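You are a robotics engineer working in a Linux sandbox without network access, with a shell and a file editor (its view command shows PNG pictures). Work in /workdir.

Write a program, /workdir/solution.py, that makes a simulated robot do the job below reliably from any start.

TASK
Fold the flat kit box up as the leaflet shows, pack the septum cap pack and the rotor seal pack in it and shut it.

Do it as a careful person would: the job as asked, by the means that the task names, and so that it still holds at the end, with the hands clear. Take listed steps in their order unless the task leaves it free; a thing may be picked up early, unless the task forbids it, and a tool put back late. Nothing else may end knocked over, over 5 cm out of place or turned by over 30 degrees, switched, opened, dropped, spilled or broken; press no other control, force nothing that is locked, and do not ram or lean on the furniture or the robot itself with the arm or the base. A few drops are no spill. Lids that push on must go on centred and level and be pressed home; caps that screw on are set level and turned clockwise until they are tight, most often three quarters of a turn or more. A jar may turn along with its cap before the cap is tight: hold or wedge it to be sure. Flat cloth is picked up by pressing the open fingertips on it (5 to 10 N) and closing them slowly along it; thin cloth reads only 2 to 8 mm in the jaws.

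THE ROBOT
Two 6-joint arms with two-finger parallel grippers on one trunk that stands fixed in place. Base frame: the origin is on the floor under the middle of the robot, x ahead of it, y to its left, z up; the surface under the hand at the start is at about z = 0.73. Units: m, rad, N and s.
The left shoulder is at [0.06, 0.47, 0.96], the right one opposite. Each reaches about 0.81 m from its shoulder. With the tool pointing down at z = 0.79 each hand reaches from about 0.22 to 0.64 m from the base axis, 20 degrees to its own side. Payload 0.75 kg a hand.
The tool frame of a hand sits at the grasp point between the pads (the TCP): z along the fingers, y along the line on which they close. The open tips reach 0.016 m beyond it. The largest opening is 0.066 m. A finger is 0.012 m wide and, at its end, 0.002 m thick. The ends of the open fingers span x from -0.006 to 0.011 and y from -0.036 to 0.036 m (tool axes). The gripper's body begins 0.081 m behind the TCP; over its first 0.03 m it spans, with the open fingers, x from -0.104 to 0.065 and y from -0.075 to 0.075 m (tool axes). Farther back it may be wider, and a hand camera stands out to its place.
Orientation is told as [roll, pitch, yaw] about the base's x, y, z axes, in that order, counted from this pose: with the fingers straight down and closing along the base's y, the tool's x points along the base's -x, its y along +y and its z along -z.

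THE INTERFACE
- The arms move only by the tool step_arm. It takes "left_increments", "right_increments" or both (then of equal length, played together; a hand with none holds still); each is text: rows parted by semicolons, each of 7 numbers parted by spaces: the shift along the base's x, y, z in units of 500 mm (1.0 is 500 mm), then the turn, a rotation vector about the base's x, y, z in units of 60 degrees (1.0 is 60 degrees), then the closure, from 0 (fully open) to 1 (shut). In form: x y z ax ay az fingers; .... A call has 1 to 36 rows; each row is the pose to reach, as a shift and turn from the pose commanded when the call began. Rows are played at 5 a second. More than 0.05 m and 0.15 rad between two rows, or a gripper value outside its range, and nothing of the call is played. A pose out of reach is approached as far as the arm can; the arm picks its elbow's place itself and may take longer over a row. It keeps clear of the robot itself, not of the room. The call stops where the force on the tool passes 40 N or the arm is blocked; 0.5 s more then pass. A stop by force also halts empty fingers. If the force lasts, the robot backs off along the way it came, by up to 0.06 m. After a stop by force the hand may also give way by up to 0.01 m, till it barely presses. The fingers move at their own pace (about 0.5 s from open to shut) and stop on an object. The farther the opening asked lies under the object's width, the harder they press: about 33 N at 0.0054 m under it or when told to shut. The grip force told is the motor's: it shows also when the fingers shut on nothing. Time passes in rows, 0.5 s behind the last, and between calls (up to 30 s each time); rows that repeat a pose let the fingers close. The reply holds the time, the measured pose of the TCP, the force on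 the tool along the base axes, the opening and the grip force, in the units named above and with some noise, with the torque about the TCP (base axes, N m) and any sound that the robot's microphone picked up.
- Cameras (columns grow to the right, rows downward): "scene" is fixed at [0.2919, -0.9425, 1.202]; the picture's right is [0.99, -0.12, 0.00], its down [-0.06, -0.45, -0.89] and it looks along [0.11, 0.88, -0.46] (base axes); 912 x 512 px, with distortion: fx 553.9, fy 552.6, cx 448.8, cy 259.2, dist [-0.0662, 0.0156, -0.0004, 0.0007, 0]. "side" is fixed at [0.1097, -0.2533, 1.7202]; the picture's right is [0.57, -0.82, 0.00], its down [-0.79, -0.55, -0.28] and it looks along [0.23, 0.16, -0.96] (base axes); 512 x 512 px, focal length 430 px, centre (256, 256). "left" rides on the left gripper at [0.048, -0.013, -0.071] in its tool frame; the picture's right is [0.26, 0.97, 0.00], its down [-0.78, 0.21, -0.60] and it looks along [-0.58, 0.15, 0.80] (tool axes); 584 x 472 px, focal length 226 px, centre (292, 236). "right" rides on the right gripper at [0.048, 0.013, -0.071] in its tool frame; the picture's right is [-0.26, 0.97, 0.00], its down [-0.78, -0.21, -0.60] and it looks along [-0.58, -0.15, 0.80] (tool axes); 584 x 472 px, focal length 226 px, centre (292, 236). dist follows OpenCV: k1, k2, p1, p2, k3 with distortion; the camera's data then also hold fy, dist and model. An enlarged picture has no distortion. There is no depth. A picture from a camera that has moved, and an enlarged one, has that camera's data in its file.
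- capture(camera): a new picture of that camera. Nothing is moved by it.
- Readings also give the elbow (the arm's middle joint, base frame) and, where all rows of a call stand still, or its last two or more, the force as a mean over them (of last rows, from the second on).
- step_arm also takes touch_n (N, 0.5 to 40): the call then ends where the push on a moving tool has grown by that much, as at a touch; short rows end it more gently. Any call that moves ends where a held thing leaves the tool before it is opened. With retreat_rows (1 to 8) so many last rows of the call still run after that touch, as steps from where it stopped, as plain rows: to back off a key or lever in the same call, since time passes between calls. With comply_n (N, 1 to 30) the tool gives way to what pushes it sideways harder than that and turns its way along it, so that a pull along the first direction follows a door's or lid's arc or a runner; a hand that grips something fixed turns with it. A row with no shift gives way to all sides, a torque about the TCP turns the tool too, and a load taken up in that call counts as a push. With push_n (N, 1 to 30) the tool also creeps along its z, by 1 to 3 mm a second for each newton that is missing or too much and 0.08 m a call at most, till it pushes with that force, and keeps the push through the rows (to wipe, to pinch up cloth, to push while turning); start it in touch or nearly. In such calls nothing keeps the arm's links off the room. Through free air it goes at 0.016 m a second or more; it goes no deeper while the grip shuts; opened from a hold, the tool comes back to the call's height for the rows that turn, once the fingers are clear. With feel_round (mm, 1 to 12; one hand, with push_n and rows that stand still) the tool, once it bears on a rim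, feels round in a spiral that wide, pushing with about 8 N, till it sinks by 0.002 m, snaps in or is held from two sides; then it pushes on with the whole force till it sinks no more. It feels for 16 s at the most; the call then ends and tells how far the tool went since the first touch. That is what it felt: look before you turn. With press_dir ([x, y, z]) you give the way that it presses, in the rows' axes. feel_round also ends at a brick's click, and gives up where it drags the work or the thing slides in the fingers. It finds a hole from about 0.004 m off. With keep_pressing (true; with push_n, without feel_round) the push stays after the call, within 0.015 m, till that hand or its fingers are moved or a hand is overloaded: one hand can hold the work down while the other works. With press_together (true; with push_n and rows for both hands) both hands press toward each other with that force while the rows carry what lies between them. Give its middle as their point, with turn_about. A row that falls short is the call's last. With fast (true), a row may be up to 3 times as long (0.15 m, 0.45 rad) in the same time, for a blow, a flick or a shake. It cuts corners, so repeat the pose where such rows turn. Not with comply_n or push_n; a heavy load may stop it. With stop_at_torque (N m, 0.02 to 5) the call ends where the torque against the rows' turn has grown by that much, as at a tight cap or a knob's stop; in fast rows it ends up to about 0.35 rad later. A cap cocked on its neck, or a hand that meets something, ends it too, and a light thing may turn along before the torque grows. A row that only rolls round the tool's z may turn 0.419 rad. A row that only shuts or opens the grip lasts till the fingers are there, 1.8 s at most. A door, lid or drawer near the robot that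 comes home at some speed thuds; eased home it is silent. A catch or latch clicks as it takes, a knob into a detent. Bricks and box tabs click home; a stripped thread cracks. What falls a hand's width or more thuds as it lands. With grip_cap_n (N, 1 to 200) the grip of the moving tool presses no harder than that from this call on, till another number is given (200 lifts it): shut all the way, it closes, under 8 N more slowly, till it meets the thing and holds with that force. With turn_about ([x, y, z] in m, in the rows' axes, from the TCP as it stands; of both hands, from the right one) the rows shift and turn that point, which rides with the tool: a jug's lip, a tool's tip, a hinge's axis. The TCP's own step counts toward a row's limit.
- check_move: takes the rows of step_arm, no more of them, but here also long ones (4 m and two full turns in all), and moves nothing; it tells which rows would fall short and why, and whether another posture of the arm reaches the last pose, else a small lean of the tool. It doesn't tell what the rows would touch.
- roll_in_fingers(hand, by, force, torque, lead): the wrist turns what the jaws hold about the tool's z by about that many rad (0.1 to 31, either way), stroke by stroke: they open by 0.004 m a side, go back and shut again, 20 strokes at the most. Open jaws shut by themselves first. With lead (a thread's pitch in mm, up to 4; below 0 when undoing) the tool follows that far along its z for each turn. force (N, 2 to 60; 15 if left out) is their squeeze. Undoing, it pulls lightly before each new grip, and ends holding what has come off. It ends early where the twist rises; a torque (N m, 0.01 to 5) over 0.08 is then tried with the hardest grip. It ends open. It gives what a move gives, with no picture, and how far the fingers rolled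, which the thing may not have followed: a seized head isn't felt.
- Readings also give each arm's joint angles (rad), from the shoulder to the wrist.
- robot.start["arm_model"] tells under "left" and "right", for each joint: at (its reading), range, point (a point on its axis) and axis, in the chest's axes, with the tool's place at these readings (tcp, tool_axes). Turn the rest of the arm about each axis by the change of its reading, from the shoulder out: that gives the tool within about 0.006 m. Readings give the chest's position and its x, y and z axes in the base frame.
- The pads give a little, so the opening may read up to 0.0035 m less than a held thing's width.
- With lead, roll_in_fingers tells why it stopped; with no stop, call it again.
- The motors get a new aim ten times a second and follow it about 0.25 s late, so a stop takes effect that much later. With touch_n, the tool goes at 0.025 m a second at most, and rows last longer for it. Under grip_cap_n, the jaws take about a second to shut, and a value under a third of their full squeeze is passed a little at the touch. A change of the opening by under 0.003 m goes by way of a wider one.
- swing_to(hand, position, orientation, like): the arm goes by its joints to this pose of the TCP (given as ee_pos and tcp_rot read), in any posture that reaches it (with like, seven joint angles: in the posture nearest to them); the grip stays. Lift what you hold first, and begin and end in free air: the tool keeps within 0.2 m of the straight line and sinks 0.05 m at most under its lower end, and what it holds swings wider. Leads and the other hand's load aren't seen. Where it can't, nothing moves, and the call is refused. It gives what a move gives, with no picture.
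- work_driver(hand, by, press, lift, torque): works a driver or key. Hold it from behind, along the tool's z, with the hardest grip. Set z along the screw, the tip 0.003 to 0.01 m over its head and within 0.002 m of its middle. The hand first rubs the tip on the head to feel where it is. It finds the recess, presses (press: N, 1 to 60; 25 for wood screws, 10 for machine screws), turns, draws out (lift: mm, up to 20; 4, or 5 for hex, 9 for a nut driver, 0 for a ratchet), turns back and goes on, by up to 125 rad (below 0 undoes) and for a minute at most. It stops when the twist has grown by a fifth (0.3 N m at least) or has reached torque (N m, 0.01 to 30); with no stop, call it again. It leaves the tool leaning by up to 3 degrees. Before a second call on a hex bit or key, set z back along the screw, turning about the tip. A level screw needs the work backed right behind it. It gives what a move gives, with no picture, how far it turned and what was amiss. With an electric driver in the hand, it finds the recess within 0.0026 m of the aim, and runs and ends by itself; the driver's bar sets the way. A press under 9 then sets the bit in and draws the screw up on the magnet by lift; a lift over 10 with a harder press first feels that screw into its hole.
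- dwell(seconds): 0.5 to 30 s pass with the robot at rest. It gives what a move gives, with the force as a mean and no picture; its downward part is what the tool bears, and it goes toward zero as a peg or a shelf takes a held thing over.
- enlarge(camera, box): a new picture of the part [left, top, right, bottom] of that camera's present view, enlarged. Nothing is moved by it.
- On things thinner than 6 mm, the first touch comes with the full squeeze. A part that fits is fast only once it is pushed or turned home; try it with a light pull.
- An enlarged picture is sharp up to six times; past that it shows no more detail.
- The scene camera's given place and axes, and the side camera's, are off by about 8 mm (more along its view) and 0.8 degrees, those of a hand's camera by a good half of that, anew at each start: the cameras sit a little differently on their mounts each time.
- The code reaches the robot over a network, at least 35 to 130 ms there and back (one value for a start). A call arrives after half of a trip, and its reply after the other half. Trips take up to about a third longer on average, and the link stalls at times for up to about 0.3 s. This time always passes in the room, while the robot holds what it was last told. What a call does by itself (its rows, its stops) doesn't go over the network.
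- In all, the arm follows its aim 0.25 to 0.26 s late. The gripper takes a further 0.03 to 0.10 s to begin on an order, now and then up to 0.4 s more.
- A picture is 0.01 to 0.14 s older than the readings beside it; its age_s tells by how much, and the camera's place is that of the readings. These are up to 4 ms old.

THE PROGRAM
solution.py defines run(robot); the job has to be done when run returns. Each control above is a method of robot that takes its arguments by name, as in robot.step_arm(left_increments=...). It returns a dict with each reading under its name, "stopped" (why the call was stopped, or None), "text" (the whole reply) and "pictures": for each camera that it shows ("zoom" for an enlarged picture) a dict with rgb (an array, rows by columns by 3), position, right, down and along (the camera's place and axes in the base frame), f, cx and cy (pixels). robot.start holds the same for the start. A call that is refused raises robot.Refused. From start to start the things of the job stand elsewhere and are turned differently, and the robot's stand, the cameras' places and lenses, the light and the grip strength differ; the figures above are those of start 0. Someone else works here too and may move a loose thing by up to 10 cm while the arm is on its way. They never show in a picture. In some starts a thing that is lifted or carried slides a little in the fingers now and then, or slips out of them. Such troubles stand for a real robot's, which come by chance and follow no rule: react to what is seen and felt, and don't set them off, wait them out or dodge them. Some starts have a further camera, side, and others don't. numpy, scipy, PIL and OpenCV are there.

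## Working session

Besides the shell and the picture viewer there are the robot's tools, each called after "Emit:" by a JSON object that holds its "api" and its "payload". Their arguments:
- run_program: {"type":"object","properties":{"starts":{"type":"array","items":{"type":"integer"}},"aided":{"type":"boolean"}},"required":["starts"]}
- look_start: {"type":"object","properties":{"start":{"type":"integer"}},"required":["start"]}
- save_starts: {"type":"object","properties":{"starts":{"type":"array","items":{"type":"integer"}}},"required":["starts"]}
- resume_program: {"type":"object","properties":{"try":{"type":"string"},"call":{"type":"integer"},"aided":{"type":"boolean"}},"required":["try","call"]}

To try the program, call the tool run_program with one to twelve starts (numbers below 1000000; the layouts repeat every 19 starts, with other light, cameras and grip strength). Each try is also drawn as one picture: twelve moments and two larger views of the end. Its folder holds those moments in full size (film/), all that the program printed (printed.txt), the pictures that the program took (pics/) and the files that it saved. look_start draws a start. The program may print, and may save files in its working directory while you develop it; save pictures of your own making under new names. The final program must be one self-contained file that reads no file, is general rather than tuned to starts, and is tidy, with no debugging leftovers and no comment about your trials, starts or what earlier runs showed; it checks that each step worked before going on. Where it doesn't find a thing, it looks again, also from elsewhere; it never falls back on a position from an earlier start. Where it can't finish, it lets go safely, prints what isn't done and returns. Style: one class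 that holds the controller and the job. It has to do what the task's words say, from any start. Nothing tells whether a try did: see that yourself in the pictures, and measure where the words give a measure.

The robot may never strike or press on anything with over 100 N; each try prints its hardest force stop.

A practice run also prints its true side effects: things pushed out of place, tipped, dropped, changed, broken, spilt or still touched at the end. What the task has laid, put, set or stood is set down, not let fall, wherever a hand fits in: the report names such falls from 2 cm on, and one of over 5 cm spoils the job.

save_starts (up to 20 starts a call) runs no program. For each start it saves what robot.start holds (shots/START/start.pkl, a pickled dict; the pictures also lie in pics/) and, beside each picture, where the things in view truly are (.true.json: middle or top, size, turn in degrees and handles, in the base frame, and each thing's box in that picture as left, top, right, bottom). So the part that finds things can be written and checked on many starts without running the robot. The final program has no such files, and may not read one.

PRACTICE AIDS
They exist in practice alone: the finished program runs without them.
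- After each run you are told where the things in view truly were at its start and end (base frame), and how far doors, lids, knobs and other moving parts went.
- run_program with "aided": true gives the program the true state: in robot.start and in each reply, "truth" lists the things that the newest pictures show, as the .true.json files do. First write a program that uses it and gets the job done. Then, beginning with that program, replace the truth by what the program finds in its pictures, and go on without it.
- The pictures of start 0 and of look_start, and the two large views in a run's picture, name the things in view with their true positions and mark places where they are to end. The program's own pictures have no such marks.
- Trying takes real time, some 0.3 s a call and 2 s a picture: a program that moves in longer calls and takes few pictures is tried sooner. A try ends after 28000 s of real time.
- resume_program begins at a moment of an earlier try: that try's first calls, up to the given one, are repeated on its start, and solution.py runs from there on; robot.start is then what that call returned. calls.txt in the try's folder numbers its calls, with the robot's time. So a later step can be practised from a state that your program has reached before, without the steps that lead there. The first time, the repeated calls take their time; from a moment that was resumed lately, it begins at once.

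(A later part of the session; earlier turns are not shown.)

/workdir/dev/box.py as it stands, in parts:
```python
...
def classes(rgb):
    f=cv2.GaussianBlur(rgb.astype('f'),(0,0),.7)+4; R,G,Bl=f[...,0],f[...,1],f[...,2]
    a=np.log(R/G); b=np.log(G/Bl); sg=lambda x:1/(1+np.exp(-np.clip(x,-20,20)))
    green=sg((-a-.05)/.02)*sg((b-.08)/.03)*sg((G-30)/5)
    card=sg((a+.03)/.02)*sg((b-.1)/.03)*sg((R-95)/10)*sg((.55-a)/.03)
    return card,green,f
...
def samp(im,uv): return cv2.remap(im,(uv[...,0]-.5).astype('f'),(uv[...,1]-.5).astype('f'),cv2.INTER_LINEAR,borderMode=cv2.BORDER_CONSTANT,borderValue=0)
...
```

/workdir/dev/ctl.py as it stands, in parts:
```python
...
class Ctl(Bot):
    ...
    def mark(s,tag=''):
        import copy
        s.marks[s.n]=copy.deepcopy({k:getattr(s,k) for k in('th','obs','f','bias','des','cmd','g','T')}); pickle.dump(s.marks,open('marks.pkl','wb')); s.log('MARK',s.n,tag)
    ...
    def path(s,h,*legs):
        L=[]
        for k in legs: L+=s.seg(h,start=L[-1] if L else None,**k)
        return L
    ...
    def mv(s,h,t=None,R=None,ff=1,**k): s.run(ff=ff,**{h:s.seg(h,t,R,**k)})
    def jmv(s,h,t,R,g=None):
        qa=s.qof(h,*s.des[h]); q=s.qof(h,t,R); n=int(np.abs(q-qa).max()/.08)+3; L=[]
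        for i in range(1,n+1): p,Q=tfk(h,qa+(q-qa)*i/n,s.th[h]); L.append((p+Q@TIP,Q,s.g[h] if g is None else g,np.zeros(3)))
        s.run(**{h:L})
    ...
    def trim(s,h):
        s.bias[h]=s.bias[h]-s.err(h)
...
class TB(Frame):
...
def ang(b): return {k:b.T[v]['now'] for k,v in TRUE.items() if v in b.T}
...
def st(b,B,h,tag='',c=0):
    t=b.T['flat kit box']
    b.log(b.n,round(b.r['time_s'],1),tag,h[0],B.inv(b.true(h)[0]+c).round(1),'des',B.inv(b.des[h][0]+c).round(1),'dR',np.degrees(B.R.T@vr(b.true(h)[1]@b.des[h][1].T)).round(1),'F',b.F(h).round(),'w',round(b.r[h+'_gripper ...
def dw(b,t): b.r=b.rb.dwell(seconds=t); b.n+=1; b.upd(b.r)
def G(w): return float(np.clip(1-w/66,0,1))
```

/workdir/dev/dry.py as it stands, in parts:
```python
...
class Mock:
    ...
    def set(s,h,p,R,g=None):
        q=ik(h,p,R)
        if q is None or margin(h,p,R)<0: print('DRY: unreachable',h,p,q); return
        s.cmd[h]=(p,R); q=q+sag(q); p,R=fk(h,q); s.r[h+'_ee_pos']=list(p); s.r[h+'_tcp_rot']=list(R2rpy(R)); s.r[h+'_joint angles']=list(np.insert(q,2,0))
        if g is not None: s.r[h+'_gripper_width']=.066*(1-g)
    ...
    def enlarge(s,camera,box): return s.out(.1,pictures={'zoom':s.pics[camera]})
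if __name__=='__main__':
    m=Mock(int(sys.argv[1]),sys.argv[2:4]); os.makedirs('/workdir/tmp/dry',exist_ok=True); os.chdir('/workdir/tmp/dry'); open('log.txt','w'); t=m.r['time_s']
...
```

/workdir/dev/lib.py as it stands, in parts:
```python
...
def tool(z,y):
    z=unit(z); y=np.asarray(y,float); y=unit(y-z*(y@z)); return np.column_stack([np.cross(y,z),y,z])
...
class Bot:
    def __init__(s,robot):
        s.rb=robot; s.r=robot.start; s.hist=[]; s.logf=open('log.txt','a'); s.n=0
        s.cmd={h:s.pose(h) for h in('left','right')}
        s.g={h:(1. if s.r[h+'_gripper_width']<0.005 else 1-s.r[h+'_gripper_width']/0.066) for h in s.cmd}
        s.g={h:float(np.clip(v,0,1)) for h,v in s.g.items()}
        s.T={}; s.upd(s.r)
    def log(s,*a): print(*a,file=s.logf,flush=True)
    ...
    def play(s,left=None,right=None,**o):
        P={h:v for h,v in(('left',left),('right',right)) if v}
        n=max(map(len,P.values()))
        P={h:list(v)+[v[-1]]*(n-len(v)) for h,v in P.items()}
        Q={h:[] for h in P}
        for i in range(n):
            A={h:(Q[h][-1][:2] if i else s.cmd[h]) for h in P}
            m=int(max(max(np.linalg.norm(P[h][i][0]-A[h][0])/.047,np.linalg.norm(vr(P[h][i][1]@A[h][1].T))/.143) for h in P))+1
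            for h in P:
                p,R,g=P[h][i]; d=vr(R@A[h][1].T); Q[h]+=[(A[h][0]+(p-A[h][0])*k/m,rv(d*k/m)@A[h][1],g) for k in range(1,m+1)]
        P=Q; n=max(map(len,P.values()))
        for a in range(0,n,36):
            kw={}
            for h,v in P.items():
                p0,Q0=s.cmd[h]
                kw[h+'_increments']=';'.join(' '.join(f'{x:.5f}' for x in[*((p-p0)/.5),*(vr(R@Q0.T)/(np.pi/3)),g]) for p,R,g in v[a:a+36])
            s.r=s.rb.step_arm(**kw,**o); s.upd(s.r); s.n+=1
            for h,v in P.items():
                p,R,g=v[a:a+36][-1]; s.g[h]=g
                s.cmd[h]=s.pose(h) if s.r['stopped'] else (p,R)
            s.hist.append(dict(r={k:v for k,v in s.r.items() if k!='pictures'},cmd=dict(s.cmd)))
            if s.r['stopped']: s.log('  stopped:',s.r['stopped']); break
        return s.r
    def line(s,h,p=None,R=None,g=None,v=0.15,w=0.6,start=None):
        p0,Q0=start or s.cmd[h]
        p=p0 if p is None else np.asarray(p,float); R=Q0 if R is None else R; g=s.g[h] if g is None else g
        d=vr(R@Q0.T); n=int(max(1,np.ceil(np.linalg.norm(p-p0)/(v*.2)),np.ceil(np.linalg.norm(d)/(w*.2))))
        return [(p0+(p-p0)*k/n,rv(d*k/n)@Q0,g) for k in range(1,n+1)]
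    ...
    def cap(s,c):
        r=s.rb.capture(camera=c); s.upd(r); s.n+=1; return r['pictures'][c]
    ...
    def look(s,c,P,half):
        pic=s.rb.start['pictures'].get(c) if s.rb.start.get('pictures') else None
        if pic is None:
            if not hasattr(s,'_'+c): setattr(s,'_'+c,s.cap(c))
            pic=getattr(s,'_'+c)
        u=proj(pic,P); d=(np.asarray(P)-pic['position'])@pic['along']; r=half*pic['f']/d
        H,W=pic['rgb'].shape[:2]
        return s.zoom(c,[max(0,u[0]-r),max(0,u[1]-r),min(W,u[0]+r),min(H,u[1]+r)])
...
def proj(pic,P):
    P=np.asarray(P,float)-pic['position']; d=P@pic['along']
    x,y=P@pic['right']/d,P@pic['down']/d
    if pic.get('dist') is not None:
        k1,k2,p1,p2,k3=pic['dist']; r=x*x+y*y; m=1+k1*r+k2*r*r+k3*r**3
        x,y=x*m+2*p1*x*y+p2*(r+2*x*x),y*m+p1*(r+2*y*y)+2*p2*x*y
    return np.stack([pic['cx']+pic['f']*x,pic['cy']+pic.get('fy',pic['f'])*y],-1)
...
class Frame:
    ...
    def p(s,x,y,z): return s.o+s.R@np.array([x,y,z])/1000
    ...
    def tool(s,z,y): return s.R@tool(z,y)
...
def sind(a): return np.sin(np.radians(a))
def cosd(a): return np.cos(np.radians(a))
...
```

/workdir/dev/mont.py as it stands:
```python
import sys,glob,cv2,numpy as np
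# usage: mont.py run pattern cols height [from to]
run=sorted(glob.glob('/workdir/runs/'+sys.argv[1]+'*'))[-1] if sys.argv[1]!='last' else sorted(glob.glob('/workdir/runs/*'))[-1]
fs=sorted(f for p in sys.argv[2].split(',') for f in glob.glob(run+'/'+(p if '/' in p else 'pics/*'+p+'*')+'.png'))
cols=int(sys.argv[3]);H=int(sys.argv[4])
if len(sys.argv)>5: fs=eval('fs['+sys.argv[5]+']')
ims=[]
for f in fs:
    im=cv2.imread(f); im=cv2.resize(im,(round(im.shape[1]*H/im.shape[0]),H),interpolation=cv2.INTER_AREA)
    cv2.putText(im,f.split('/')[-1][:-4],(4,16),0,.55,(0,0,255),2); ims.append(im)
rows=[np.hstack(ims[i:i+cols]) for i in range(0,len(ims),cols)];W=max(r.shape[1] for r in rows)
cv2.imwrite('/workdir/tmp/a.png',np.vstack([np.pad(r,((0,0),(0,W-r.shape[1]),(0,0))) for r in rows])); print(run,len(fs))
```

Emit:
{"api": "resume_program", "payload": {"try": "012_start4", "call": 37, "aided": true}}

```text
start 4: the program ran to its end; ended at 82 s after 13 calls; force stops 0; side effects: none; picture: runs/021_start4/film.png
truly, at the start (base frame, m): flat kit box middle [0.373, -0.091, 0.731], turned -164.0 degrees; septum cap pack middle [0.349, 0.176, 0.742], turned -64.0 degrees; flat kit box inside top [0.374, -0.093, 0.733], turned -164.0 degrees; rotor seal pack middle [0.469, 0.15, 0.741], turned 113.0 degrees; flat kit box right side middle [0.272, -0.121, 0.731], turned to -0.0 degrees (shut 90.0, open 0.0); flat kit box front wall middle [0.346, 0.001, 0.731], turned to -0.0 degrees (shut 90.0, open 0.0); flat kit box back wall middle [0.4, -0.183, 0.731], turned to -0.0 degrees (shut 90.0, open 0.0); flat kit box right front ear middle [0.245, -0.027, 0.731], turned to -0.0 degrees (shut 90.0, open 0.0); flat kit box right back ear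 middle [0.298, -0.212, 0.731], turned to 0.0 degrees (shut 90.0, open 0.0); flat kit box wall top middle [0.339, 0.027, 0.731], turned to -0.0 degrees (shut 90.0, open 0.0); flat kit box left side middle [0.475, -0.062, 0.731], turned to -0.0 degrees (shut 90.0, open 0.0); flat kit box inner wall middle [0.331, 0.053, 0.731], turned to 0.0 degrees (shut 90.0, open 0.0); flat kit box left front ear middle [0.447, 0.032, 0.731], turned to -0.0 degrees (shut 90.0, open 0.0); flat kit box left back ear middle [0.501, -0.153, 0.731], turned to 0.0 degrees (shut 90.0, open 0.0); flat kit box lid middle [0.425, -0.27, 0.731], turned to 0.0 degrees (shut 90.0, open 0.0); flat kit box right lid wing middle [0.335, -0.3, 0.731], turned to 0.0 degrees (shut 90.0, open 0.0)
truly, at the end (base frame, m): flat kit box middle [0.378, -0.089, 0.732], turned -164.0 degrees; septum cap pack middle [0.349, 0.176, 0.742], turned -64.0 degrees; flat kit box inside top [0.378, -0.091, 0.733], turned -164.0 degrees; rotor seal pack middle [0.469, 0.15, 0.741], turned 113.0 degrees; flat kit box right side middle [0.276, -0.118, 0.732], turned to 0.6 degrees (shut 90.0, open 0.0); flat kit box right back ear middle [0.302, -0.21, 0.732], turned to 0.2 degrees (shut 90.0, open 0.0); flat kit box back wall middle [0.404, -0.181, 0.731], turned to -0.0 degrees (shut 90.0, open 0.0); flat kit box right front ear middle [0.249, -0.024, 0.732], turned to -0.0 degrees (shut 90.0, open 0.0); flat kit box right lid wing middle [0.338, -0.297, 0.732], turned to 0.0 degrees (shut 90.0, open 0.0); flat kit box front wall middle [0.351, 0.003, 0.732], turned to 0.2 degrees (shut 90.0, open 0.0); flat kit box lid middle [0.428, -0.268, 0.731], turned to 0.0 degrees (shut 90.0, open 0.0); flat kit box wall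 top middle [0.344, 0.029, 0.732], turned to -0.0 degrees (shut 90.0, open 0.0); flat kit box left side middle [0.479, -0.06, 0.732], turned to 0.0 degrees (shut 90.0, open 0.0); flat kit box inner wall middle [0.337, 0.055, 0.732], turned to -0.0 degrees (shut 90.0, open 0.0); flat kit box left back ear middle [0.505, -0.152, 0.732], turned to 0.0 degrees (shut 90.0, open 0.0); flat kit box left front ear middle [0.452, 0.033, 0.732], turned to 0.4 degrees (shut 90.0, open 0.0)
truly, parts that move: flat kit box right side turns from 90 (shut) to 0 (open) degrees: -0 at the start, -0 to 0.9 on the way, 0.6 at the end; flat kit box front wall turns from 90 (shut) to 0 (open) degrees: -0 at the start, -0 to 0.4 on the way, 0.2 at the end; flat kit box back wall turns from 90 (shut) to 0 (open) degrees: -0 at the start, -0 to 0.1 on the way, -0 at the end; flat kit box right front ear turns from 90 (shut) to 0 (open) degrees: -0 at the start, -0 to -0 on the way, -0 at the end; flat kit box right back ear turns from 90 (shut) to 0 (open) degrees: 0 at the start, 0 to 0.2 on the way, 0.2 at the end; flat kit box wall top turns from 90 (shut) to 0 (open) degrees: -0 at the start, -0 to -0 on the way, -0 at the end; flat kit box left side turns from 90 (shut) to 0 (open) degrees: -0 at the start, -0 to -0 on the way, 0 at the end; flat kit box inner wall turns from 90 (shut) to 0 (open) degrees: 0 at the start, 0 to 0 on the way, -0 at the end
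```

```bash
cd /workdir; cat $(ls -d runs/* | tail -1)/log.txt; python dev/mont.py last zoom 3 400
```

```text
41 72.3 down r [-100.6  -32.3    1.6] des [-99.  -30.    1.3] dR [-0.4  0.2  0.2] F [-4. -5. 24.] w 65.9 0  [-0.  0.  1.] 0
42 73.3 close r [-101.  -31.    2.] des [-98.5 -30.    1.9] dR [-0.3  0.3  0.6] F [-10. -12.  20.] w 58.7 0 side-=1 [-1.  1.  1.] 0
43 74.8 25 r [-97.6 -30.2  10.4] des [-98.9 -30.   12.1] dR [-0.7 -1.   1.5] F [-9. -7. 16.] w 50.6 0  [-1.  2.  1.] 0
44 76.0 35 r [-95.6 -30.   13.6] des [-97.8 -30.   15.9] dR [-0.9 -1.9  1.9] F [-9. -7. 13.] w 47.7 0  [-1.  2.  1.] 0
45 77.7 45 r [-92.7 -30.6  16.5] des [-96.1 -30.   19.3] dR [-1.  -2.3  2.5] F [-10.  -7.  15.] w 44.4 0  [-2.  1.  1.] 0
46 79.2 52 r [-91.7 -30.6  19.6] des [-94.5 -30.   21.4] dR [-1.1 -2.4  2.8] F [-10.  -7.  19.] w 48.1 0  [-2.  1.  1.] 0
MARK 48 
50 81.8 rel r [-98.6 -29.6  12.9] des [-98.9 -30.   12.9] dR [-0.2 -0.   0.4] F [ 7.  8. -6.] w 66.0 0 side-=1 [5. 1. 2.] 0
MARK 50 
/workdir/runs/021_start4 1
```

```bash
cd /workdir; cat > solution.py <<'E'
import sys; sys.path.insert(0,'/workdir/dev')
from ctl import *
def run(robot):
    b=Ctl(robot,('012_start4',37)); b.cap('side'); B=TB(b); h='right'; s=-1
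    def pose(x,z,rho,wd,cmd=None,**k):
        y=np.array([s*cosd(rho),0,sind(rho)]); R=B.tool([s*sind(rho),0,-cosd(rho)],y*s)
        return dict(t=B.p(*(np.array([s*x,-30,z])+y*wd/2)),R=R,g=G(cmd or wd),**k)
    k=pose(66,40,-3,66); b.jmv(h,k['t'],k['R'],g=0)
    for W in([50,50],[48],[48],[46],[46,46,46],[42.8],[44],[44],[43,42,41,40,39,38],[38]):
        t=b.r['time_s']; b.run(right=[(*b.des[h],G(w),np.zeros(3)) for w in W]); b.log(W,b.r['right_gripper_width'],b.r['time_s']-t)
    b.mv(h,**pose(66,10,-3.5,66,v=.05)); b.trim(h)
    b.mv(h,**pose(66,3.5,-3.5,66,v=.03,F=[0,0,-10])); st(b,B,h,'down')
    for rho,w in((-3,60),(-2,56.8),(-1,53.6),(0,50.4)):
        b.mv(h,**pose(129.3-w-3,3,rho,w+3,cmd=66*(1-b.g[h]))); b.mv(h,g=G(w)); st(b,B,h,rho)
    def pa(a,cmd,**k):
        xi=75
        e=np.array([81.5+47.8*cosd(a)+sind(a)-xi,1.5+47.8*sind(a)-1.5*cosd(a)-3]); return pose(xi,3+max(0,sind(a)*1.),np.degrees(np.arctan2(e[1],e[0])),np.linalg.norm(e),cmd,**k)
    for A,c in(((15,25),50.4),((35,),47.2),((45,),47.2),((50,),47.2)):
        b.run(right=b.path(h,*[pa(a,c,w=.4) for a in A])); st(b,B,h,A[-1])
    b.look('scene',B.p(-100,0,15),.1); b.mark()
    b.mv(h,**pa(30,47.2,w=.5)); b.mv(h,**pose(66,10,5,66,F=[0,0,0])); st(b,B,h,'rel')
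    b.mark()
    B=TB(b,False); a0=ang(b)['side-']
    if a0<20: return
    b.mv(h,**pose(62,4,0,66)); st(b,B,h,'low')
    L=[]
    ov=47.8*sind(a0)-4
    for a in np.linspace(a0,90,6):
        xe=81.5+47.8*cosd(a)+1.5*sind(a); z=max(4,1.5+47.8*sind(a)-ov-1-(a-a0)*.1); xi=81.5+(z-1.5)*cosd(a)/sind(a)-1.5/sind(a)
        L.append(pose(xi,z,0,xe-xi,max(xe-xi-4,.01),n=1))
    b.run(right=b.path(h,*L)); b.mv(h,g=1,n=2); st(b,B,h,'pinch');b.look('scene',B.p(-100,0,15),.1); b.mark()
    if ang(b)['side-']<70: return
    r=z-1.5
    def rot(a,g=1,dr=0): rho=a-90; return dict(t=B.p(s*(81.5+(r+dr)*cosd(a)),-30,1.5+(r+dr)*sind(a)),R=B.tool([s*sind(rho),0,-cosd(rho)],[cosd(rho),0,s*sind(rho)]),g=g)
    for top in(90,105,120,135):
        b.run(right=b.path(h,*[rot(a) for a in range(90,top+1,15)])); st(b,B,h,top)
        b.run(right=b.path(h,rot(max(top-25,88)),dict(g=.3,n=3))); st(b,B,h,'rel')
        b.mv(h,g=1,n=4)
    b.mv(h,g=.3,n=3); dw(b,20); st(b,B,h,'20s');b.look('scene',B.p(-100,0,15),.1);dw(b,30); st(b,B,h,'50s')
    b.mark()
E
python dev/dry.py 4 012_start4 37
```

```text
dry ok: calls 30 time 32
```

Emit:
{"api": "resume_program", "payload": {"try": "012_start4", "call": 37, "aided": true}}

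```text
start 4: the program ran to its end; ended at 175 s after 50 calls; force stops 0; side effects: none; picture: runs/022_start4/film.png
truly, at the start (base frame, m): flat kit box middle [0.373, -0.091, 0.731], turned -164.0 degrees; septum cap pack middle [0.349, 0.176, 0.742], turned -64.0 degrees; flat kit box inside top [0.374, -0.093, 0.733], turned -164.0 degrees; rotor seal pack middle [0.469, 0.15, 0.741], turned 113.0 degrees; flat kit box right side middle [0.272, -0.121, 0.731], turned to -0.0 degrees (shut 90.0, open 0.0); flat kit box front wall middle [0.346, 0.001, 0.731], turned to -0.0 degrees (shut 90.0, open 0.0); flat kit box back wall middle [0.4, -0.183, 0.731], turned to -0.0 degrees (shut 90.0, open 0.0); flat kit box right front ear middle [0.245, -0.027, 0.731], turned to -0.0 degrees (shut 90.0, open 0.0); flat kit box right back ear middle [0.298, -0.212, 0.731], turned to 0.0 degrees (shut 90.0, open 0.0); flat kit box wall top middle [0.339, 0.027, 0.731], turned to -0.0 degrees (shut 90.0, open 0.0); flat kit box left side middle [0.475, -0.062, 0.731], turned to -0.0 degrees (shut 90.0, open 0.0); flat kit box inner wall middle [0.331, 0.053, 0.731], turned to 0.0 degrees (shut 90.0, open 0.0); flat kit box left front ear middle [0.447, 0.032, 0.731], turned to -0.0 degrees (shut 90.0, open 0.0); flat kit box left back ear middle [0.501, -0.153, 0.731], turned to 0.0 degrees (shut 90.0, open 0.0); flat kit box lid middle [0.425, -0.27, 0.731], turned to 0.0 degrees (shut 90.0, open 0.0); flat kit box right lid wing middle [0.335, -0.3, 0.731], turned to 0.0 degrees (shut 90.0, open 0.0)
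truly, at the end (base frame, m): flat kit box middle [0.41, -0.078, 0.731], turned -164.0 degrees; septum cap pack middle [0.349, 0.176, 0.742], turned -64.0 degrees; flat kit box inside top [0.411, -0.079, 0.733], turned -164.0 degrees; rotor seal pack middle [0.469, 0.15, 0.741], turned 113.0 degrees; flat kit box right side middle [0.317, -0.105, 0.75], turned to 50.6 degrees (shut 90.0, open 0.0); flat kit box right back ear middle [0.344, -0.196, 0.75], turned to 0.1 degrees (shut 90.0, open 0.0); flat kit box back wall middle [0.437, -0.17, 0.732], turned to 0.0 degrees (shut 90.0, open 0.0); flat kit box right front ear middle [0.29, -0.011, 0.75], turned to 0.1 degrees (shut 90.0, open 0.0); flat kit box front wall middle [0.383, 0.014, 0.732], turned to 0.1 degrees (shut 90.0, open 0.0); flat kit box right lid wing middle [0.371, -0.286, 0.732], turned to 0.1 degrees (shut 90.0, open 0.0); flat kit box lid middle [0.462, -0.257, 0.732], turned to -0.0 degrees (shut 90.0, open 0.0); flat kit box wall top middle [0.376, 0.04, 0.732], turned to 0.0 degrees (shut 90.0, open 0.0); flat kit box left side middle [0.512, -0.048, 0.732], turned to 0.5 degrees (shut 90.0, open 0.0); flat kit box left back ear middle [0.538, -0.14, 0.732], turned to 0.1 degrees (shut 90.0, open 0.0); flat kit box inner wall middle [0.368, 0.066, 0.732], turned to -0.0 degrees (shut 90.0, open 0.0); flat kit box left front ear middle [0.484, 0.045, 0.732], turned to 0.3 degrees (shut 90.0, open 0.0)
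truly, parts that move: flat kit box right side turns from 90 (shut) to 0 (open) degrees: -0 at the start, -0 to 99.7 on the way, 50.6 at the end; flat kit box front wall turns from 90 (shut) to 0 (open) degrees: -0 at the start, -0 to 0.6 on the way, 0.1 at the end; flat kit box back wall turns from 90 (shut) to 0 (open) degrees: -0 at the start, -0 to 0.2 on the way, 0 at the end; flat kit box right front ear turns from 90 (shut) to 0 (open) degrees: -0 at the start, -0 to 0.1 on the way, 0.1 at the end; flat kit box right back ear turns from 90 (shut) to 0 (open) degrees: 0 at the start, 0 to 0.1 on the way, 0.1 at the end; flat kit box wall top turns from 90 (shut) to 0 (open) degrees: -0 at the start, -0 to -0 on the way, 0 at the end; flat kit box left side turns from 90 (shut) to 0 (open) degrees: -0 at the start, -0 to 0.5 on the way, 0.5 at the end; flat kit box inner wall turns from 90 (shut) to 0 (open) degrees: 0 at the start, 0 to 0 on the way, -0 at the end
```

```bash
cd /workdir; cat $(ls -d runs/* | tail -1)/log.txt; python dev/mont.py last zoom 3 400
```

```text
[50, 50] 0.05 1.0
[48] 0.048 0.8999999999999915
[48] 0.048 0.7999999999999972
[46] 0.0458 1.3000000000000114
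[46, 46, 46] 0.0458 1.0999999999999943
[42.8] 0.0428 1.2999999999999972
[44] 0.0437 1.2000000000000028
[44] 0.0437 0.7999999999999972
[43, 42, 41, 40, 39, 38] 0.0387 2.1000000000000085
[38] 0.0387 0.7999999999999972
51 83.5 down r [-101.8  -33.     1.5] des [-98.9 -30.    1.5] dR [-0.6  0.5  0.1] F [-5. -6. 25.] w 66.1 0  [-0.  0.  1.] 0
53 85.0 -3 r [-102.6  -32.     1.5] des [-97.8 -30.    1.4] dR [-0.6  0.6  0.8] F [-5. -7. 17.] w 62.1 6  [-2. -0.  1.] 0
55 86.5 -2 r [-101.5  -31.8    1.6] des [-99.4 -30.    2. ] dR [-0.4  0.4  0.3] F [-4. -6. 15.] w 59.9 8 side-=1 [-2. -0.  1.] 0
57 88.0 -1 r [-101.5  -31.7    2. ] des [-101.   -30.     2.5] dR [-0.4  0.1  0.4] F [-0. -0. 15.] w 59.5 17 side-=2 [-2.  1.  1.] 0
59 90.0 0 r [-103.3  -31.6    2.6] des [-102.6  -30.     3. ] dR [-0.5  0.2  0.4] F [-0. -1. 17.] w 53.6 8 side-=4 [-1.  1.  1.] 0
60 91.5 25 r [-101.2  -31.1   11.1] des [-100.1  -30.    12.1] dR [-1.  -0.9  0.8] F [-11. -11.  19.] w 52.1 4 side-=24 [0. 1. 1.] 0
61 92.5 35 r [-98.9 -31.   14.1] des [-98.1 -30.   15.9] dR [-1.2 -1.1  1.7] F [-13. -11.  20.] w 50.2 10 side-=33 [0. 1. 1.] 0
62 93.8 45 r [-96.7 -31.   17.5] des [-95.5 -30.   19.3] dR [-1.4 -1.6  2.4] F [-14. -10.  21.] w 49.3 8 side-=43 [1. 2. 1.] 0
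63 95.4 50 r [-94.7 -30.5  19. ] des [-94.  -30.   20.8] dR [-1.4 -1.7  2.8] F [-10.  -6.  20.] w 48.1 6 side-=47 [1. 2. 1.] 0
MARK 65 
67 98.0 rel r [-101.   -28.4   13.4] des [-98.9 -30.   12.9] dR [-0.3  0.   0.2] F [ 6. 10. -6.] w 65.8 0 front=1 side-=21 [10.  3.  2.] 0
MARK 67 
68 98.7 low r [-94.9 -28.4   5.7] des [-95. -30.   4.] dR [ 0.  -0.3  0.1] F [3. 2. 4.] w 65.8 0 front=1 side-=21 [0. 0. 2.] 0
70 101.4 pinch r [-78.6 -26.3  35.3] des [-81.5 -30.   28.1] dR [ 0.5 -0.7  0.2] F [1. 1. 7.] w 2.3 10 side-=88 [4. 2. 1.] 0
MARK 71 
72 102.2 90 r [-79.1 -27.   34.9] des [-81.5 -30.   28.1] dR [ 0.3 -0.6  0.3] F [1. 1. 7.] w 2.3 10 side-=88 [4. 2. 1.] 0
73 103.8 rel r [-81.9 -29.5  28.4] des [-82.4 -30.   28.1] dR [-0. -0.  0.] F [ 8.  9. -5.] w 46.7 0 side-=46 [13.  0.  2.] 0
75 106.5 105 r [-66.4 -29.9  38.6] des [-74.6 -30.   27.2] dR [ 0.7 -1.5 -0.5] F [-6. -9. 15.] w 5.9 29 side-=72 [29. -0.  1.] 0
76 108.5 rel r [-83.8 -28.7  27.8] des [-82.4 -30.   28.1] dR [ 0.1 -0.1 -0. ] F [ 8.  9. -6.] w 46.0 0 side-=46 [29. -0.  1.] 0
78 111.8 120 r [-57.5 -29.1  41.3] des [-68.2 -30.   24.5] dR [ 0.7 -1.8 -0.7] F [-5. -8. 18.] w 5.7 29 side-=87 [28. -0.  1.] 0
79 113.9 rel r [-79.1 -29.6  26.7] des [-79.2 -30.   28. ] dR [-0.3 -0.2  0.1] F [ 9.  9. -6.] w 45.9 0 side-=47 [28. -0.  1.] 0
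81 117.8 135 r [-48.1 -28.4  40.2] des [-62.7 -30.   20.3] dR [ 1.3 -3.  -1.1] F [-2. -4. 20.] w 6.4 29 side-=100 [28.  1.  1.] 0
82 120.0 rel r [-73.2 -28.5  24.4] des [-72.4 -30.   26.5] dR [-0.2 -0.   0.4] F [ 9. 11. -6.] w 46.1 0 side-=51 [28.  1.  1.] 0
85 144.4 20s r [-62.3 -29.4  37.3] des [-72.4 -30.   26.5] dR [ 0.8 -1.9 -0.6] F [ 1. -0.  0.] w 45.8 0 side-=51 [29. -0.  1.] 0
87 175.0 50s r [-62.8 -29.5  36.3] des [-72.4 -30.   26.5] dR [ 0.6 -1.8 -0.4] F [-1.  0.  0.] w 45.8 0 side-=51 [29. -0.  1.] 0
MARK 87 
/workdir/runs/022_start4 3
```

```bash
cd /workdir; tail -22 runs/022_start4/calls.txt | cut -c1-260; ls runs/022_start4
```

```text
66 96.8 s step_arm
67 98.0 s step_arm
68 98.7 s step_arm
69 100.5 s step_arm
70 101.4 s step_arm
71 101.5 s enlarge
72 102.2 s step_arm
73 103.8 s step_arm
74 105.2 s step_arm
75 106.5 s step_arm
76 108.5 s step_arm
77 109.8 s step_arm
78 111.8 s step_arm
79 113.9 s step_arm
80 115.2 s step_arm
81 117.8 s step_arm
82 120.0 s step_arm
83 121.3 s step_arm
84 123.9 s step_arm
85 144.4 s dwell
86 144.4 s enlarge
87 175.0 s dwell
calls.txt
film
film.png
log.txt
marks.pkl
pics
printed.txt
solution.py
```

View /workdir/tmp/a.png

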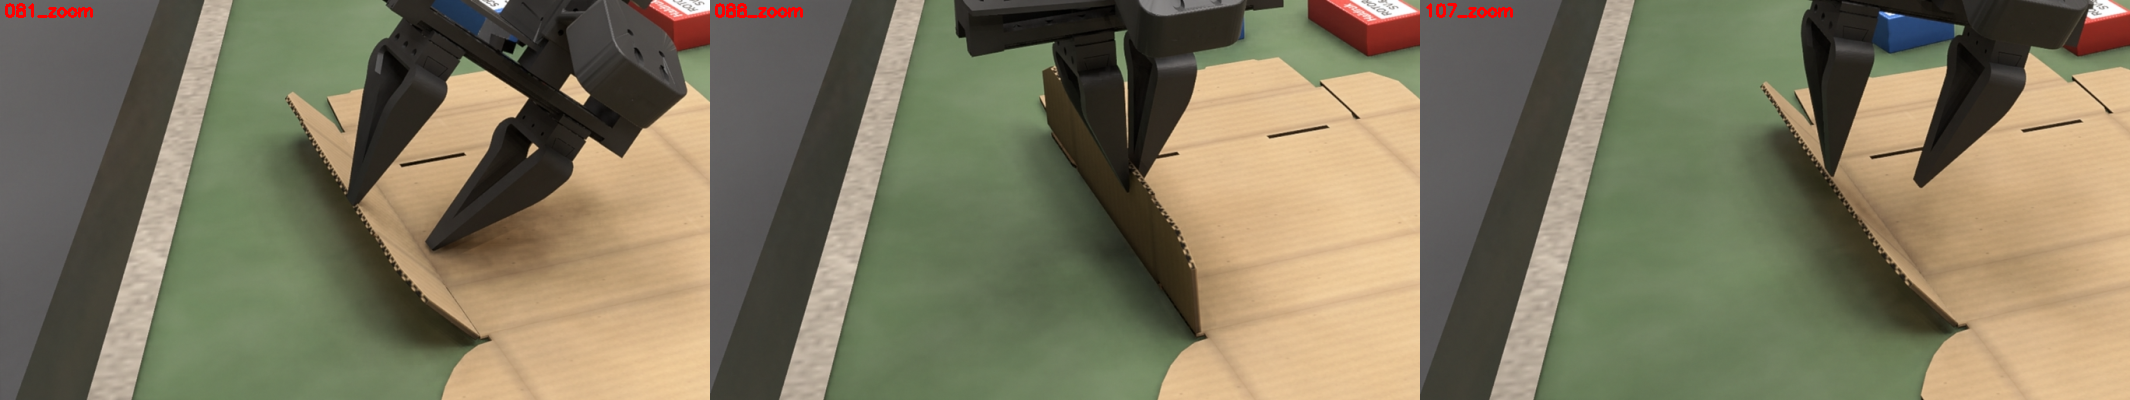

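```bash
cd /workdir
python - <<'E'
import re
s=open('/workdir/dev/lib.py').read()
s=s.replace("            if s.r['stopped']: s.log('  stopped:'","            tx=s.r['text'].split('time_s')[0].strip()\n            if tx and not s.r['stopped'] and tx not in s.seen: s.seen.add(tx); s.log('  TEXT',s.n,tx[:300])\n            if s.r['stopped']: s.log('  stopped:'").replace("s.hist=[];","s.hist=[]; s.seen=set();")
open('/workdir/dev/lib.py','w').write(s)
E
cat > solution.py <<'E'
import sys; sys.path.insert(0,'/workdir/dev')
from ctl import *
def run(robot):
    b=Ctl(robot,('022_start4',71)); b.cap('side'); B=TB(b,False); h='right'; s=-1
    dw(b,30); st(b,B,h,'held'); b.log(b.r['text'])
    def pad(x,z,y=-20,**k): return dict(t=B.p(s*(x-33),y,z),R=B.tool([0,sind(15),-cosd(15)],[1,0,0]),g=0,**k)
    b.mv(h,B.p(-90,-30,30),g=0,n=3); st(b,B,h,'open'); b.mv(h,B.p(-100,-30,70)); st(b,B,h,'rel'); B=TB(b,False)
    RL=B.tool([0,-sind(35),-cosd(35)],[-1,0,0]); b.jmv('left',B.p(10,50,40),RL,g=0); b.mv('left',B.p(10,50,6),v=.05); b.mv('left',F=[0,0,-14]); st(b,B,'left'); B=TB(b,False)
    def arc(a,r=40): return pad(81.5+r*cosd(a)+1.5*sind(a),1.5+r*sind(a)-1.5*cosd(a)+3,v=.06)
    b.run(right=b.path(h,pad(122,70),pad(122,22))); st(b,B,h,'out')
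    for top,t in((120,0),(150,0),(175,0),(175,30)):
        b.run(right=b.path(h,*[arc(a) for a in [*range(45,top,15),top]])); st(b,B,h,top)
        if t: dw(b,t)
        b.look('scene',B.p(-40,0,15),.15)
        b.run(right=b.path(h,*[arc(a) for a in range(top-15,44,-15)])); st(b,B,h,'back'); b.mark()
    dw(b,30); st(b,B,h,'30s')
    b.mark()
E
python dev/dry.py 4 022_start4 71
```

```text
dry ok: calls 23 time 120
```

Emit:
{"api": "resume_program", "payload": {"try": "022_start4", "call": 71, "aided": true}}

```text
start 4: the program ran to its end; ended at 224 s after 23 calls; force stops 1, the hardest at 40 N; side effects: kit box is still touched; picture: runs/023_start4/film.png
truly, at the start (base frame, m): flat kit box middle [0.373, -0.091, 0.731], turned -164.0 degrees; septum cap pack middle [0.349, 0.176, 0.742], turned -64.0 degrees; flat kit box inside top [0.374, -0.093, 0.733], turned -164.0 degrees; rotor seal pack middle [0.469, 0.15, 0.741], turned 113.0 degrees; flat kit box right side middle [0.272, -0.121, 0.731], turned to -0.0 degrees (shut 90.0, open 0.0); flat kit box front wall middle [0.346, 0.001, 0.731], turned to -0.0 degrees (shut 90.0, open 0.0); flat kit box back wall middle [0.4, -0.183, 0.731], turned to -0.0 degrees (shut 90.0, open 0.0); flat kit box right front ear middle [0.245, -0.027, 0.731], turned to -0.0 degrees (shut 90.0, open 0.0); flat kit box right back ear middle [0.298, -0.212, 0.731], turned to 0.0 degrees (shut 90.0, open 0.0); flat kit box wall top middle [0.339, 0.027, 0.731], turned to -0.0 degrees (shut 90.0, open 0.0); flat kit box left side middle [0.475, -0.062, 0.731], turned to -0.0 degrees (shut 90.0, open 0.0); flat kit box inner wall middle [0.331, 0.053, 0.731], turned to 0.0 degrees (shut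 90.0, open 0.0); flat kit box left front ear middle [0.447, 0.032, 0.731], turned to -0.0 degrees (shut 90.0, open 0.0); flat kit box left back ear middle [0.501, -0.153, 0.731], turned to 0.0 degrees (shut 90.0, open 0.0); flat kit box lid middle [0.425, -0.27, 0.731], turned to 0.0 degrees (shut 90.0, open 0.0); flat kit box right lid wing middle [0.335, -0.3, 0.731], turned to 0.0 degrees (shut 90.0, open 0.0)
truly, at the end (base frame, m): flat kit box middle [0.406, -0.073, 0.732], turned -164.0 degrees; septum cap pack middle [0.349, 0.176, 0.742], turned -64.0 degrees; flat kit box inside top [0.406, -0.075, 0.733], turned -164.0 degrees; rotor seal pack middle [0.469, 0.15, 0.741], turned 113.0 degrees; flat kit box front wall middle [0.378, 0.018, 0.732], turned to 0.1 degrees (shut 90.0, open 0.0); flat kit box right side middle [0.317, -0.099, 0.753], turned to 64.2 degrees (shut 90.0, open 0.0); flat kit box wall top middle [0.371, 0.045, 0.732], turned to -0.0 degrees (shut 90.0, open 0.0); flat kit box right back ear middle [0.34, -0.192, 0.751], turned to -10.2 degrees (shut 90.0, open 0.0); flat kit box inner wall middle [0.363, 0.071, 0.732], turned to -0.0 degrees (shut 90.0, open 0.0); flat kit box left front ear middle [0.479, 0.05, 0.732], turned to 0.2 degrees (shut 90.0, open 0.0); flat kit box left side middle [0.507, -0.044, 0.732], turned to 0.2 degrees (shut 90.0, open 0.0); flat kit box back wall middle [0.433, -0.165, 0.732], turned to 0.0 degrees (shut 90.0, open 0.0); flat kit box right front ear middle [0.286, -0.008, 0.751], turned to -9.4 degrees (shut 90.0, open 0.0); flat kit box right lid wing middle [0.368, -0.282, 0.732], turned to 0.1 degrees (shut 90.0, open 0.0); flat kit box left back ear middle [0.534, -0.135, 0.732], turned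 to 0.2 degrees (shut 90.0, open 0.0); flat kit box lid middle [0.458, -0.252, 0.732], turned to -0.0 degrees (shut 90.0, open 0.0)
truly, parts that move: flat kit box right side turns from 90 (shut) to 0 (open) degrees: -0 at the start, -0 to 148.3 on the way, 64.2 at the end; flat kit box front wall turns from 90 (shut) to 0 (open) degrees: -0 at the start, -0 to 0.5 on the way, 0.1 at the end; flat kit box back wall turns from 90 (shut) to 0 (open) degrees: -0 at the start, -0.1 to 0.3 on the way, 0 at the end; flat kit box right front ear turns from 90 (shut) to 0 (open) degrees: -0 at the start, -33.8 to 0.1 on the way, -9.4 at the end; flat kit box right back ear turns from 90 (shut) to 0 (open) degrees: 0 at the start, -33.8 to 0.5 on the way, -10.2 at the end; flat kit box wall top turns from 90 (shut) to 0 (open) degrees: -0 at the start, -0 to -0 on the way, -0 at the end; flat kit box left side turns from 90 (shut) to 0 (open) degrees: -0 at the start, -0 to 0.2 on the way, 0.2 at the end; flat kit box inner wall turns from 90 (shut) to 0 (open) degrees: 0 at the start, 0 to 0 on the way, -0 at the end
```

```bash
cd /workdir; cat $(ls -d runs/* | tail -1)/log.txt; python dev/mont.py last zoom 4 350
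```

```text
73 133.6 held r [-103.3  -26.9   33. ] des [-105.   -31.1   28.1] dR [ 0.2 -0.6  0.3] F [-1. -0.  3.] w 7.0 19 side-=59 [0. 0. 1.] 0
time_s: 133.6
left_ee_pos: [0.3238, 0.2972, 0.9645]
left_tcp_rot: [-0.049, -0.005, -0.021]
left_contact_force: [0.5, -0.6, 0.4]
left_mean force: [1.2, -0.81, -0.59]
left_torque: [-0.01, -0.03, 0.03]
left_gripper_width: 0.0
left_grip_force: 22.7
left_joint angles: [0.555, -0.108, 0.0, 2.021, 0.042, 1.199, 0.518]
left_elbow: [0.0842, 0.4564, 1.2664]
right_ee_pos: [0.3153, -0.1397, 0.7795]
right_tcp_rot: [-0.003, 0.0, -1.25]
right_contact_force: [-1.1, -0.2, 2.6]
right_mean force: [-1.51, -0.97, 2.67]
right_torque: [0.09, -0.14, -0.02]
right_gripper_width: 0.007
right_grip_force: 18.9
right_joint angles: [0.913, 0.531, 0.0, 1.812, 0.003, 0.801, 2.159]
right_elbow: [0.1858, -0.3104, 1.1897]
chest position: [0.0, -0.0, 0.9599]
chest axes: [[1.0, 0.0, 0.0001], [0.0, 1.0, 0.0], [-0.0001, 0.0, 1.0]]
74 134.8 open r [-88.1 -28.6  31.1] des [-90. -30.  30.] dR [ 0.2 -0.3  0.2] F [-8. -8.  2.] w 65.9 0 side-=32 [5. 0. 2.] 0
75 135.7 rel r [-98.9 -29.6  69.5] des [-100.  -30.   70.] dR [-0.2  0.1  0.3] F [ 8.  8. -6.] w 65.9 0 side-=32 [5. 0. 2.] 0
78 143.6  l [11.9 52.2  6.2] des [10. 50.  6.] dR [ 0.4  0.  -0.2] F [ 10. -11.  12.] w 65.3 0 side-=32 [-2.  3.  1.] 0
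79 145.2 out r [-90.4 -20.4  24.3] des [-89. -20.  22.] dR [ 0.  -0.4  0. ] F [3. 2. 4.] w 65.9 0 side-=32 [0. 0. 1.] 0
80 147.1 120 r [-31.3 -16.9  41.9] des [-29.8 -20.   39.9] dR [-0.3  0.1  0.5] F [-11. -10.   4.] w 66.0 0 side-=115 [0. 0. 1.] 0
83 148.8 back r [-78.  -19.6  30. ] des [-77.8 -20.   31.7] dR [-0.1 -0.1  0.2] F [ 9.  9. -7.] w 65.9 0 side-=57 [0. 0. 1.] 0
MARK 83 
84 150.9 150 r [-16.6 -17.   31.4] des [-14.6 -20.   25.8] dR [-0.1  0.2  0.8] F [-14. -12.   9.] w 66.0 1 side-=138 fear-=-6 bear-=-6 [0. 1. 1.] 0
86 152.9 back r [-78.5 -20.1  30.1] des [-77.8 -20.   31.7] dR [-0.4 -0.  -0.1] F [ 9.  8. -6.] w 65.9 0 side-=70 [0. 1. 1.] 0
MARK 86 
  stopped: stopped in row 10 (right hand): the force on the tool passed its limit at 40 N (the readings are from after the stop); the commanded pose is now the measured one
87 155.8 175 r [-10.4 -16.7  25.9] des [-10.4 -16.7  25.9] dR [0. 0. 0.] F [5. 3. 4.] w 66.0 0 side-=148 fear-=-34 bear-=-34 [2. 2. 1.] 0
89 158.0 back r [-68.6 -17.3  45.2] des [-72.7 -20.   36.4] dR [ 0.2 -1.1 -0. ] F [10. 10. -5.] w 65.9 0 side-=78 fear-=-13 bear-=-13 [2. 2. 1.] 0
MARK 89 
90 160.5 175 r [ -3.6 -15.3  21.7] des [ -8.8 -20.    9.5] dR [ 0.3 -1.6  0.2] F [-9. -8.  4.] w 65.9 0 side-=78 fear-=-13 bear-=-13 [2. 2. 1.] 0
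93 193.3 back r [-64.4 -18.2  45.3] des [-72.7 -20.   36.4] dR [ 0.2 -1.2 -0.4] F [10. 10. -4.] w 65.8 0 side-=65 fear-=-10 bear-=-11 [0. 1. 2.] 0
MARK 93 
94 223.8 30s r [-66.1 -16.9  47.6] des [-72.7 -20.   36.4] dR [ 0.4 -1.5  0. ] F [ 2.  2. -2.] w 66.0 0 side-=64 fear-=-9 bear-=-10 [0. 1. 2.] 0
MARK 94 
/workdir/runs/023_start4 5
```

```bash
cd /workdir
cat > dev/topv.py <<'E'
from box import *
import sys
def top(pic,S=400,x0=.1,x1=.8,y0=-.6,y1=.5):
    X,Yy=np.meshgrid(np.arange(x1,x0,-1/S),np.arange(y1,y0,-1/S),indexing='ij'); P=np.stack([X,Yy,X*0+.73],-1)
    u=proj(pic,P); u[((P-pic['position'])@pic['along'])<.05]=-9; return samp(pic['rgb'],u)
if __name__=='__main__':
    ims=[]
    for n in range(19):
        s=pickle.load(open(f'/workdir/shots/{n}/start.pkl','rb'))['pictures']; S=360
        a=top(s['side'],S);c=top(s['scene'],S); ga=classes(a);gc=classes(c)
        use=((gc[0]+gc[1])>.5)&((ga[0]+ga[1])<.5)&(a.max(2)<90); a[use]=c[use]; a=a[...,::-1].copy()
        for x in(.2,.3,.4,.5,.6,.7): cv2.line(a,(0,int((.8-x)*S)),(999,int((.8-x)*S)),(255,255,0) if x!=.4 else (0,0,255),1)
        for y in np.arange(-.4,.5,.2): cv2.line(a,(int((.5-y)*S),0),(int((.5-y)*S),999),(255,255,0) if abs(y)>.01 else (0,0,255),1)
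        cv2.putText(a,str(n),(4,20),0,.7,(0,0,255),2); ims.append(a)
    ims.append(ims[0]*0)
    cv2.imwrite('/workdir/tmp/a.png',np.vstack([np.hstack(ims[i:i+4]) for i in range(0,20,4)]))
E
cd dev; python topv.py
```

```text
(no output)
```

View /workdir/tmp/a.png

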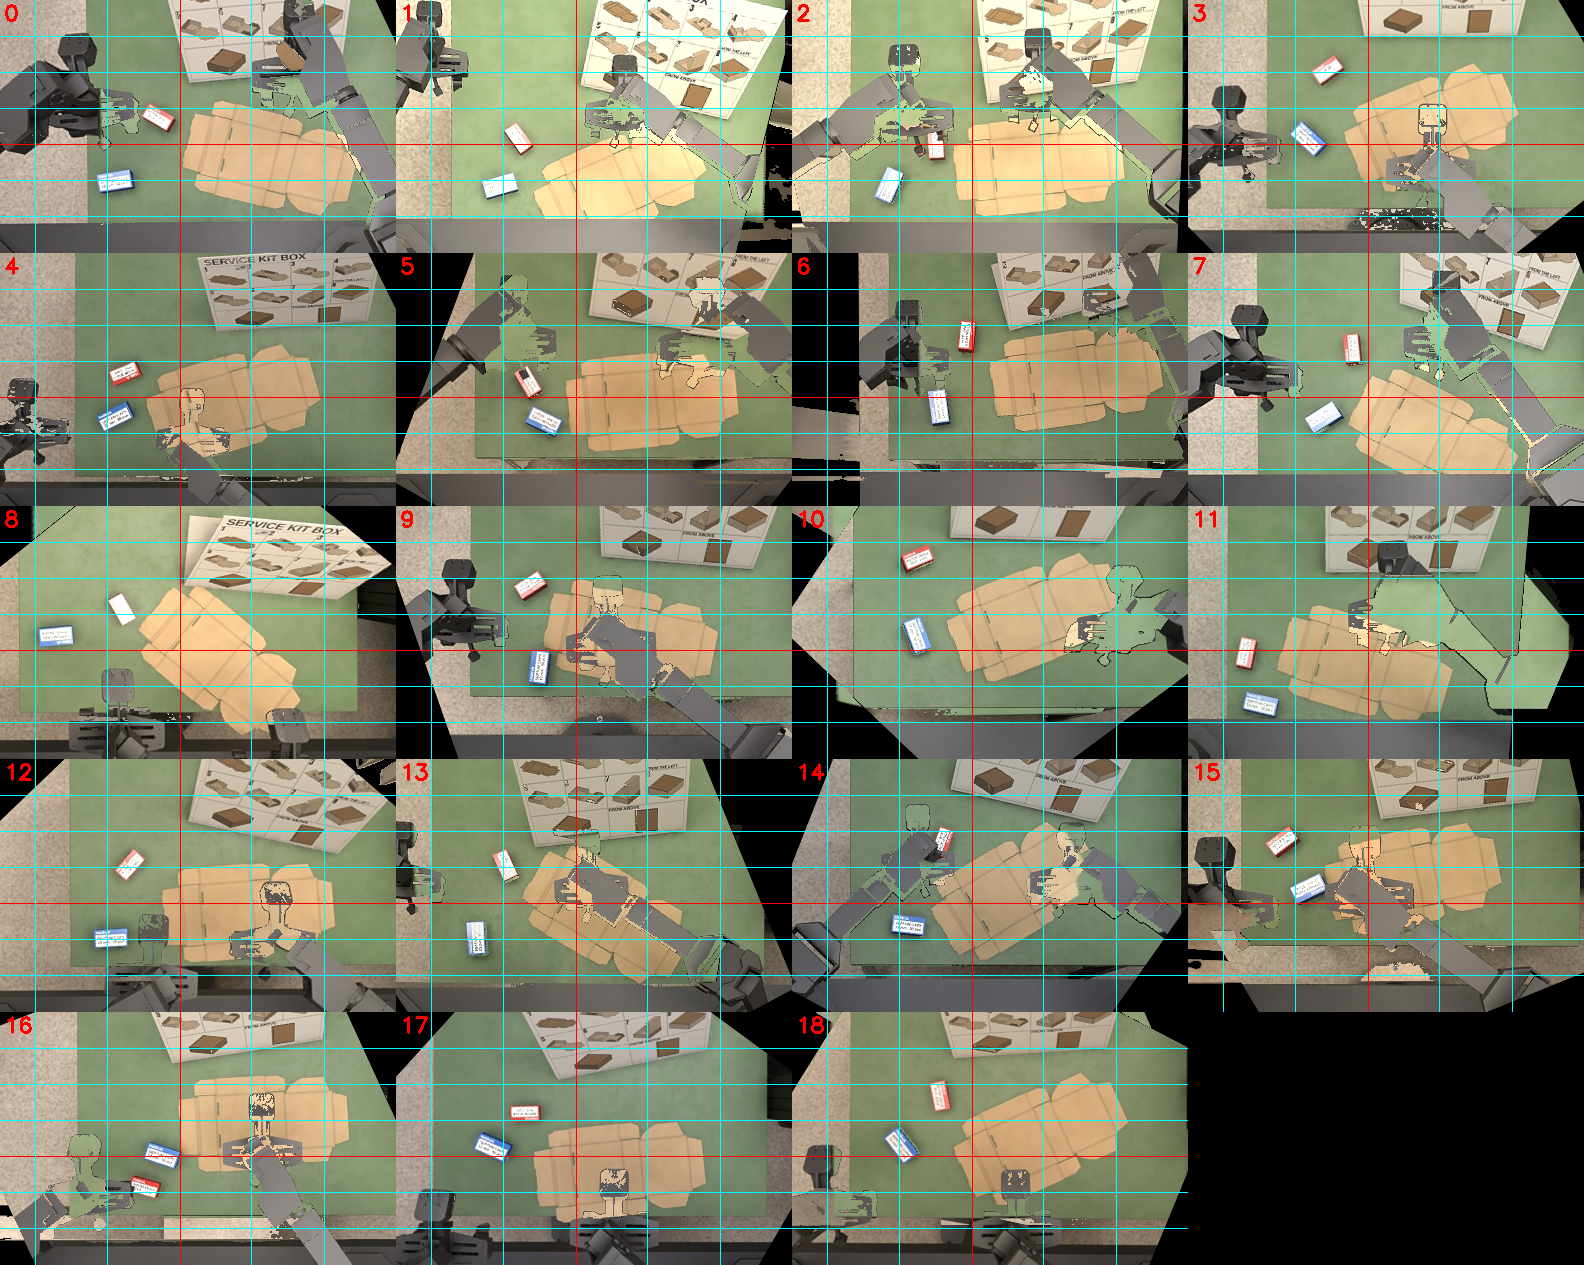

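```bash
cd /workdir; for g in osmesa egl; do MUJOCO_GL=$g timeout 20 python -c "
import mujoco
m=mujoco.MjModel.from_xml_string('<mujoco><worldbody><geom size=\".1\"/></worldbody></mujoco>');d=mujoco.MjData(m);r=mujoco.Renderer(m,64,64);r.update_scene(d);print('$g',r.render().shape)" 2>&1 | tail -1; done
```

```text
AttributeError: 'NoneType' object has no attribute 'glGetError'
AttributeError: 'NoneType' object has no attribute 'eglQueryString'
```

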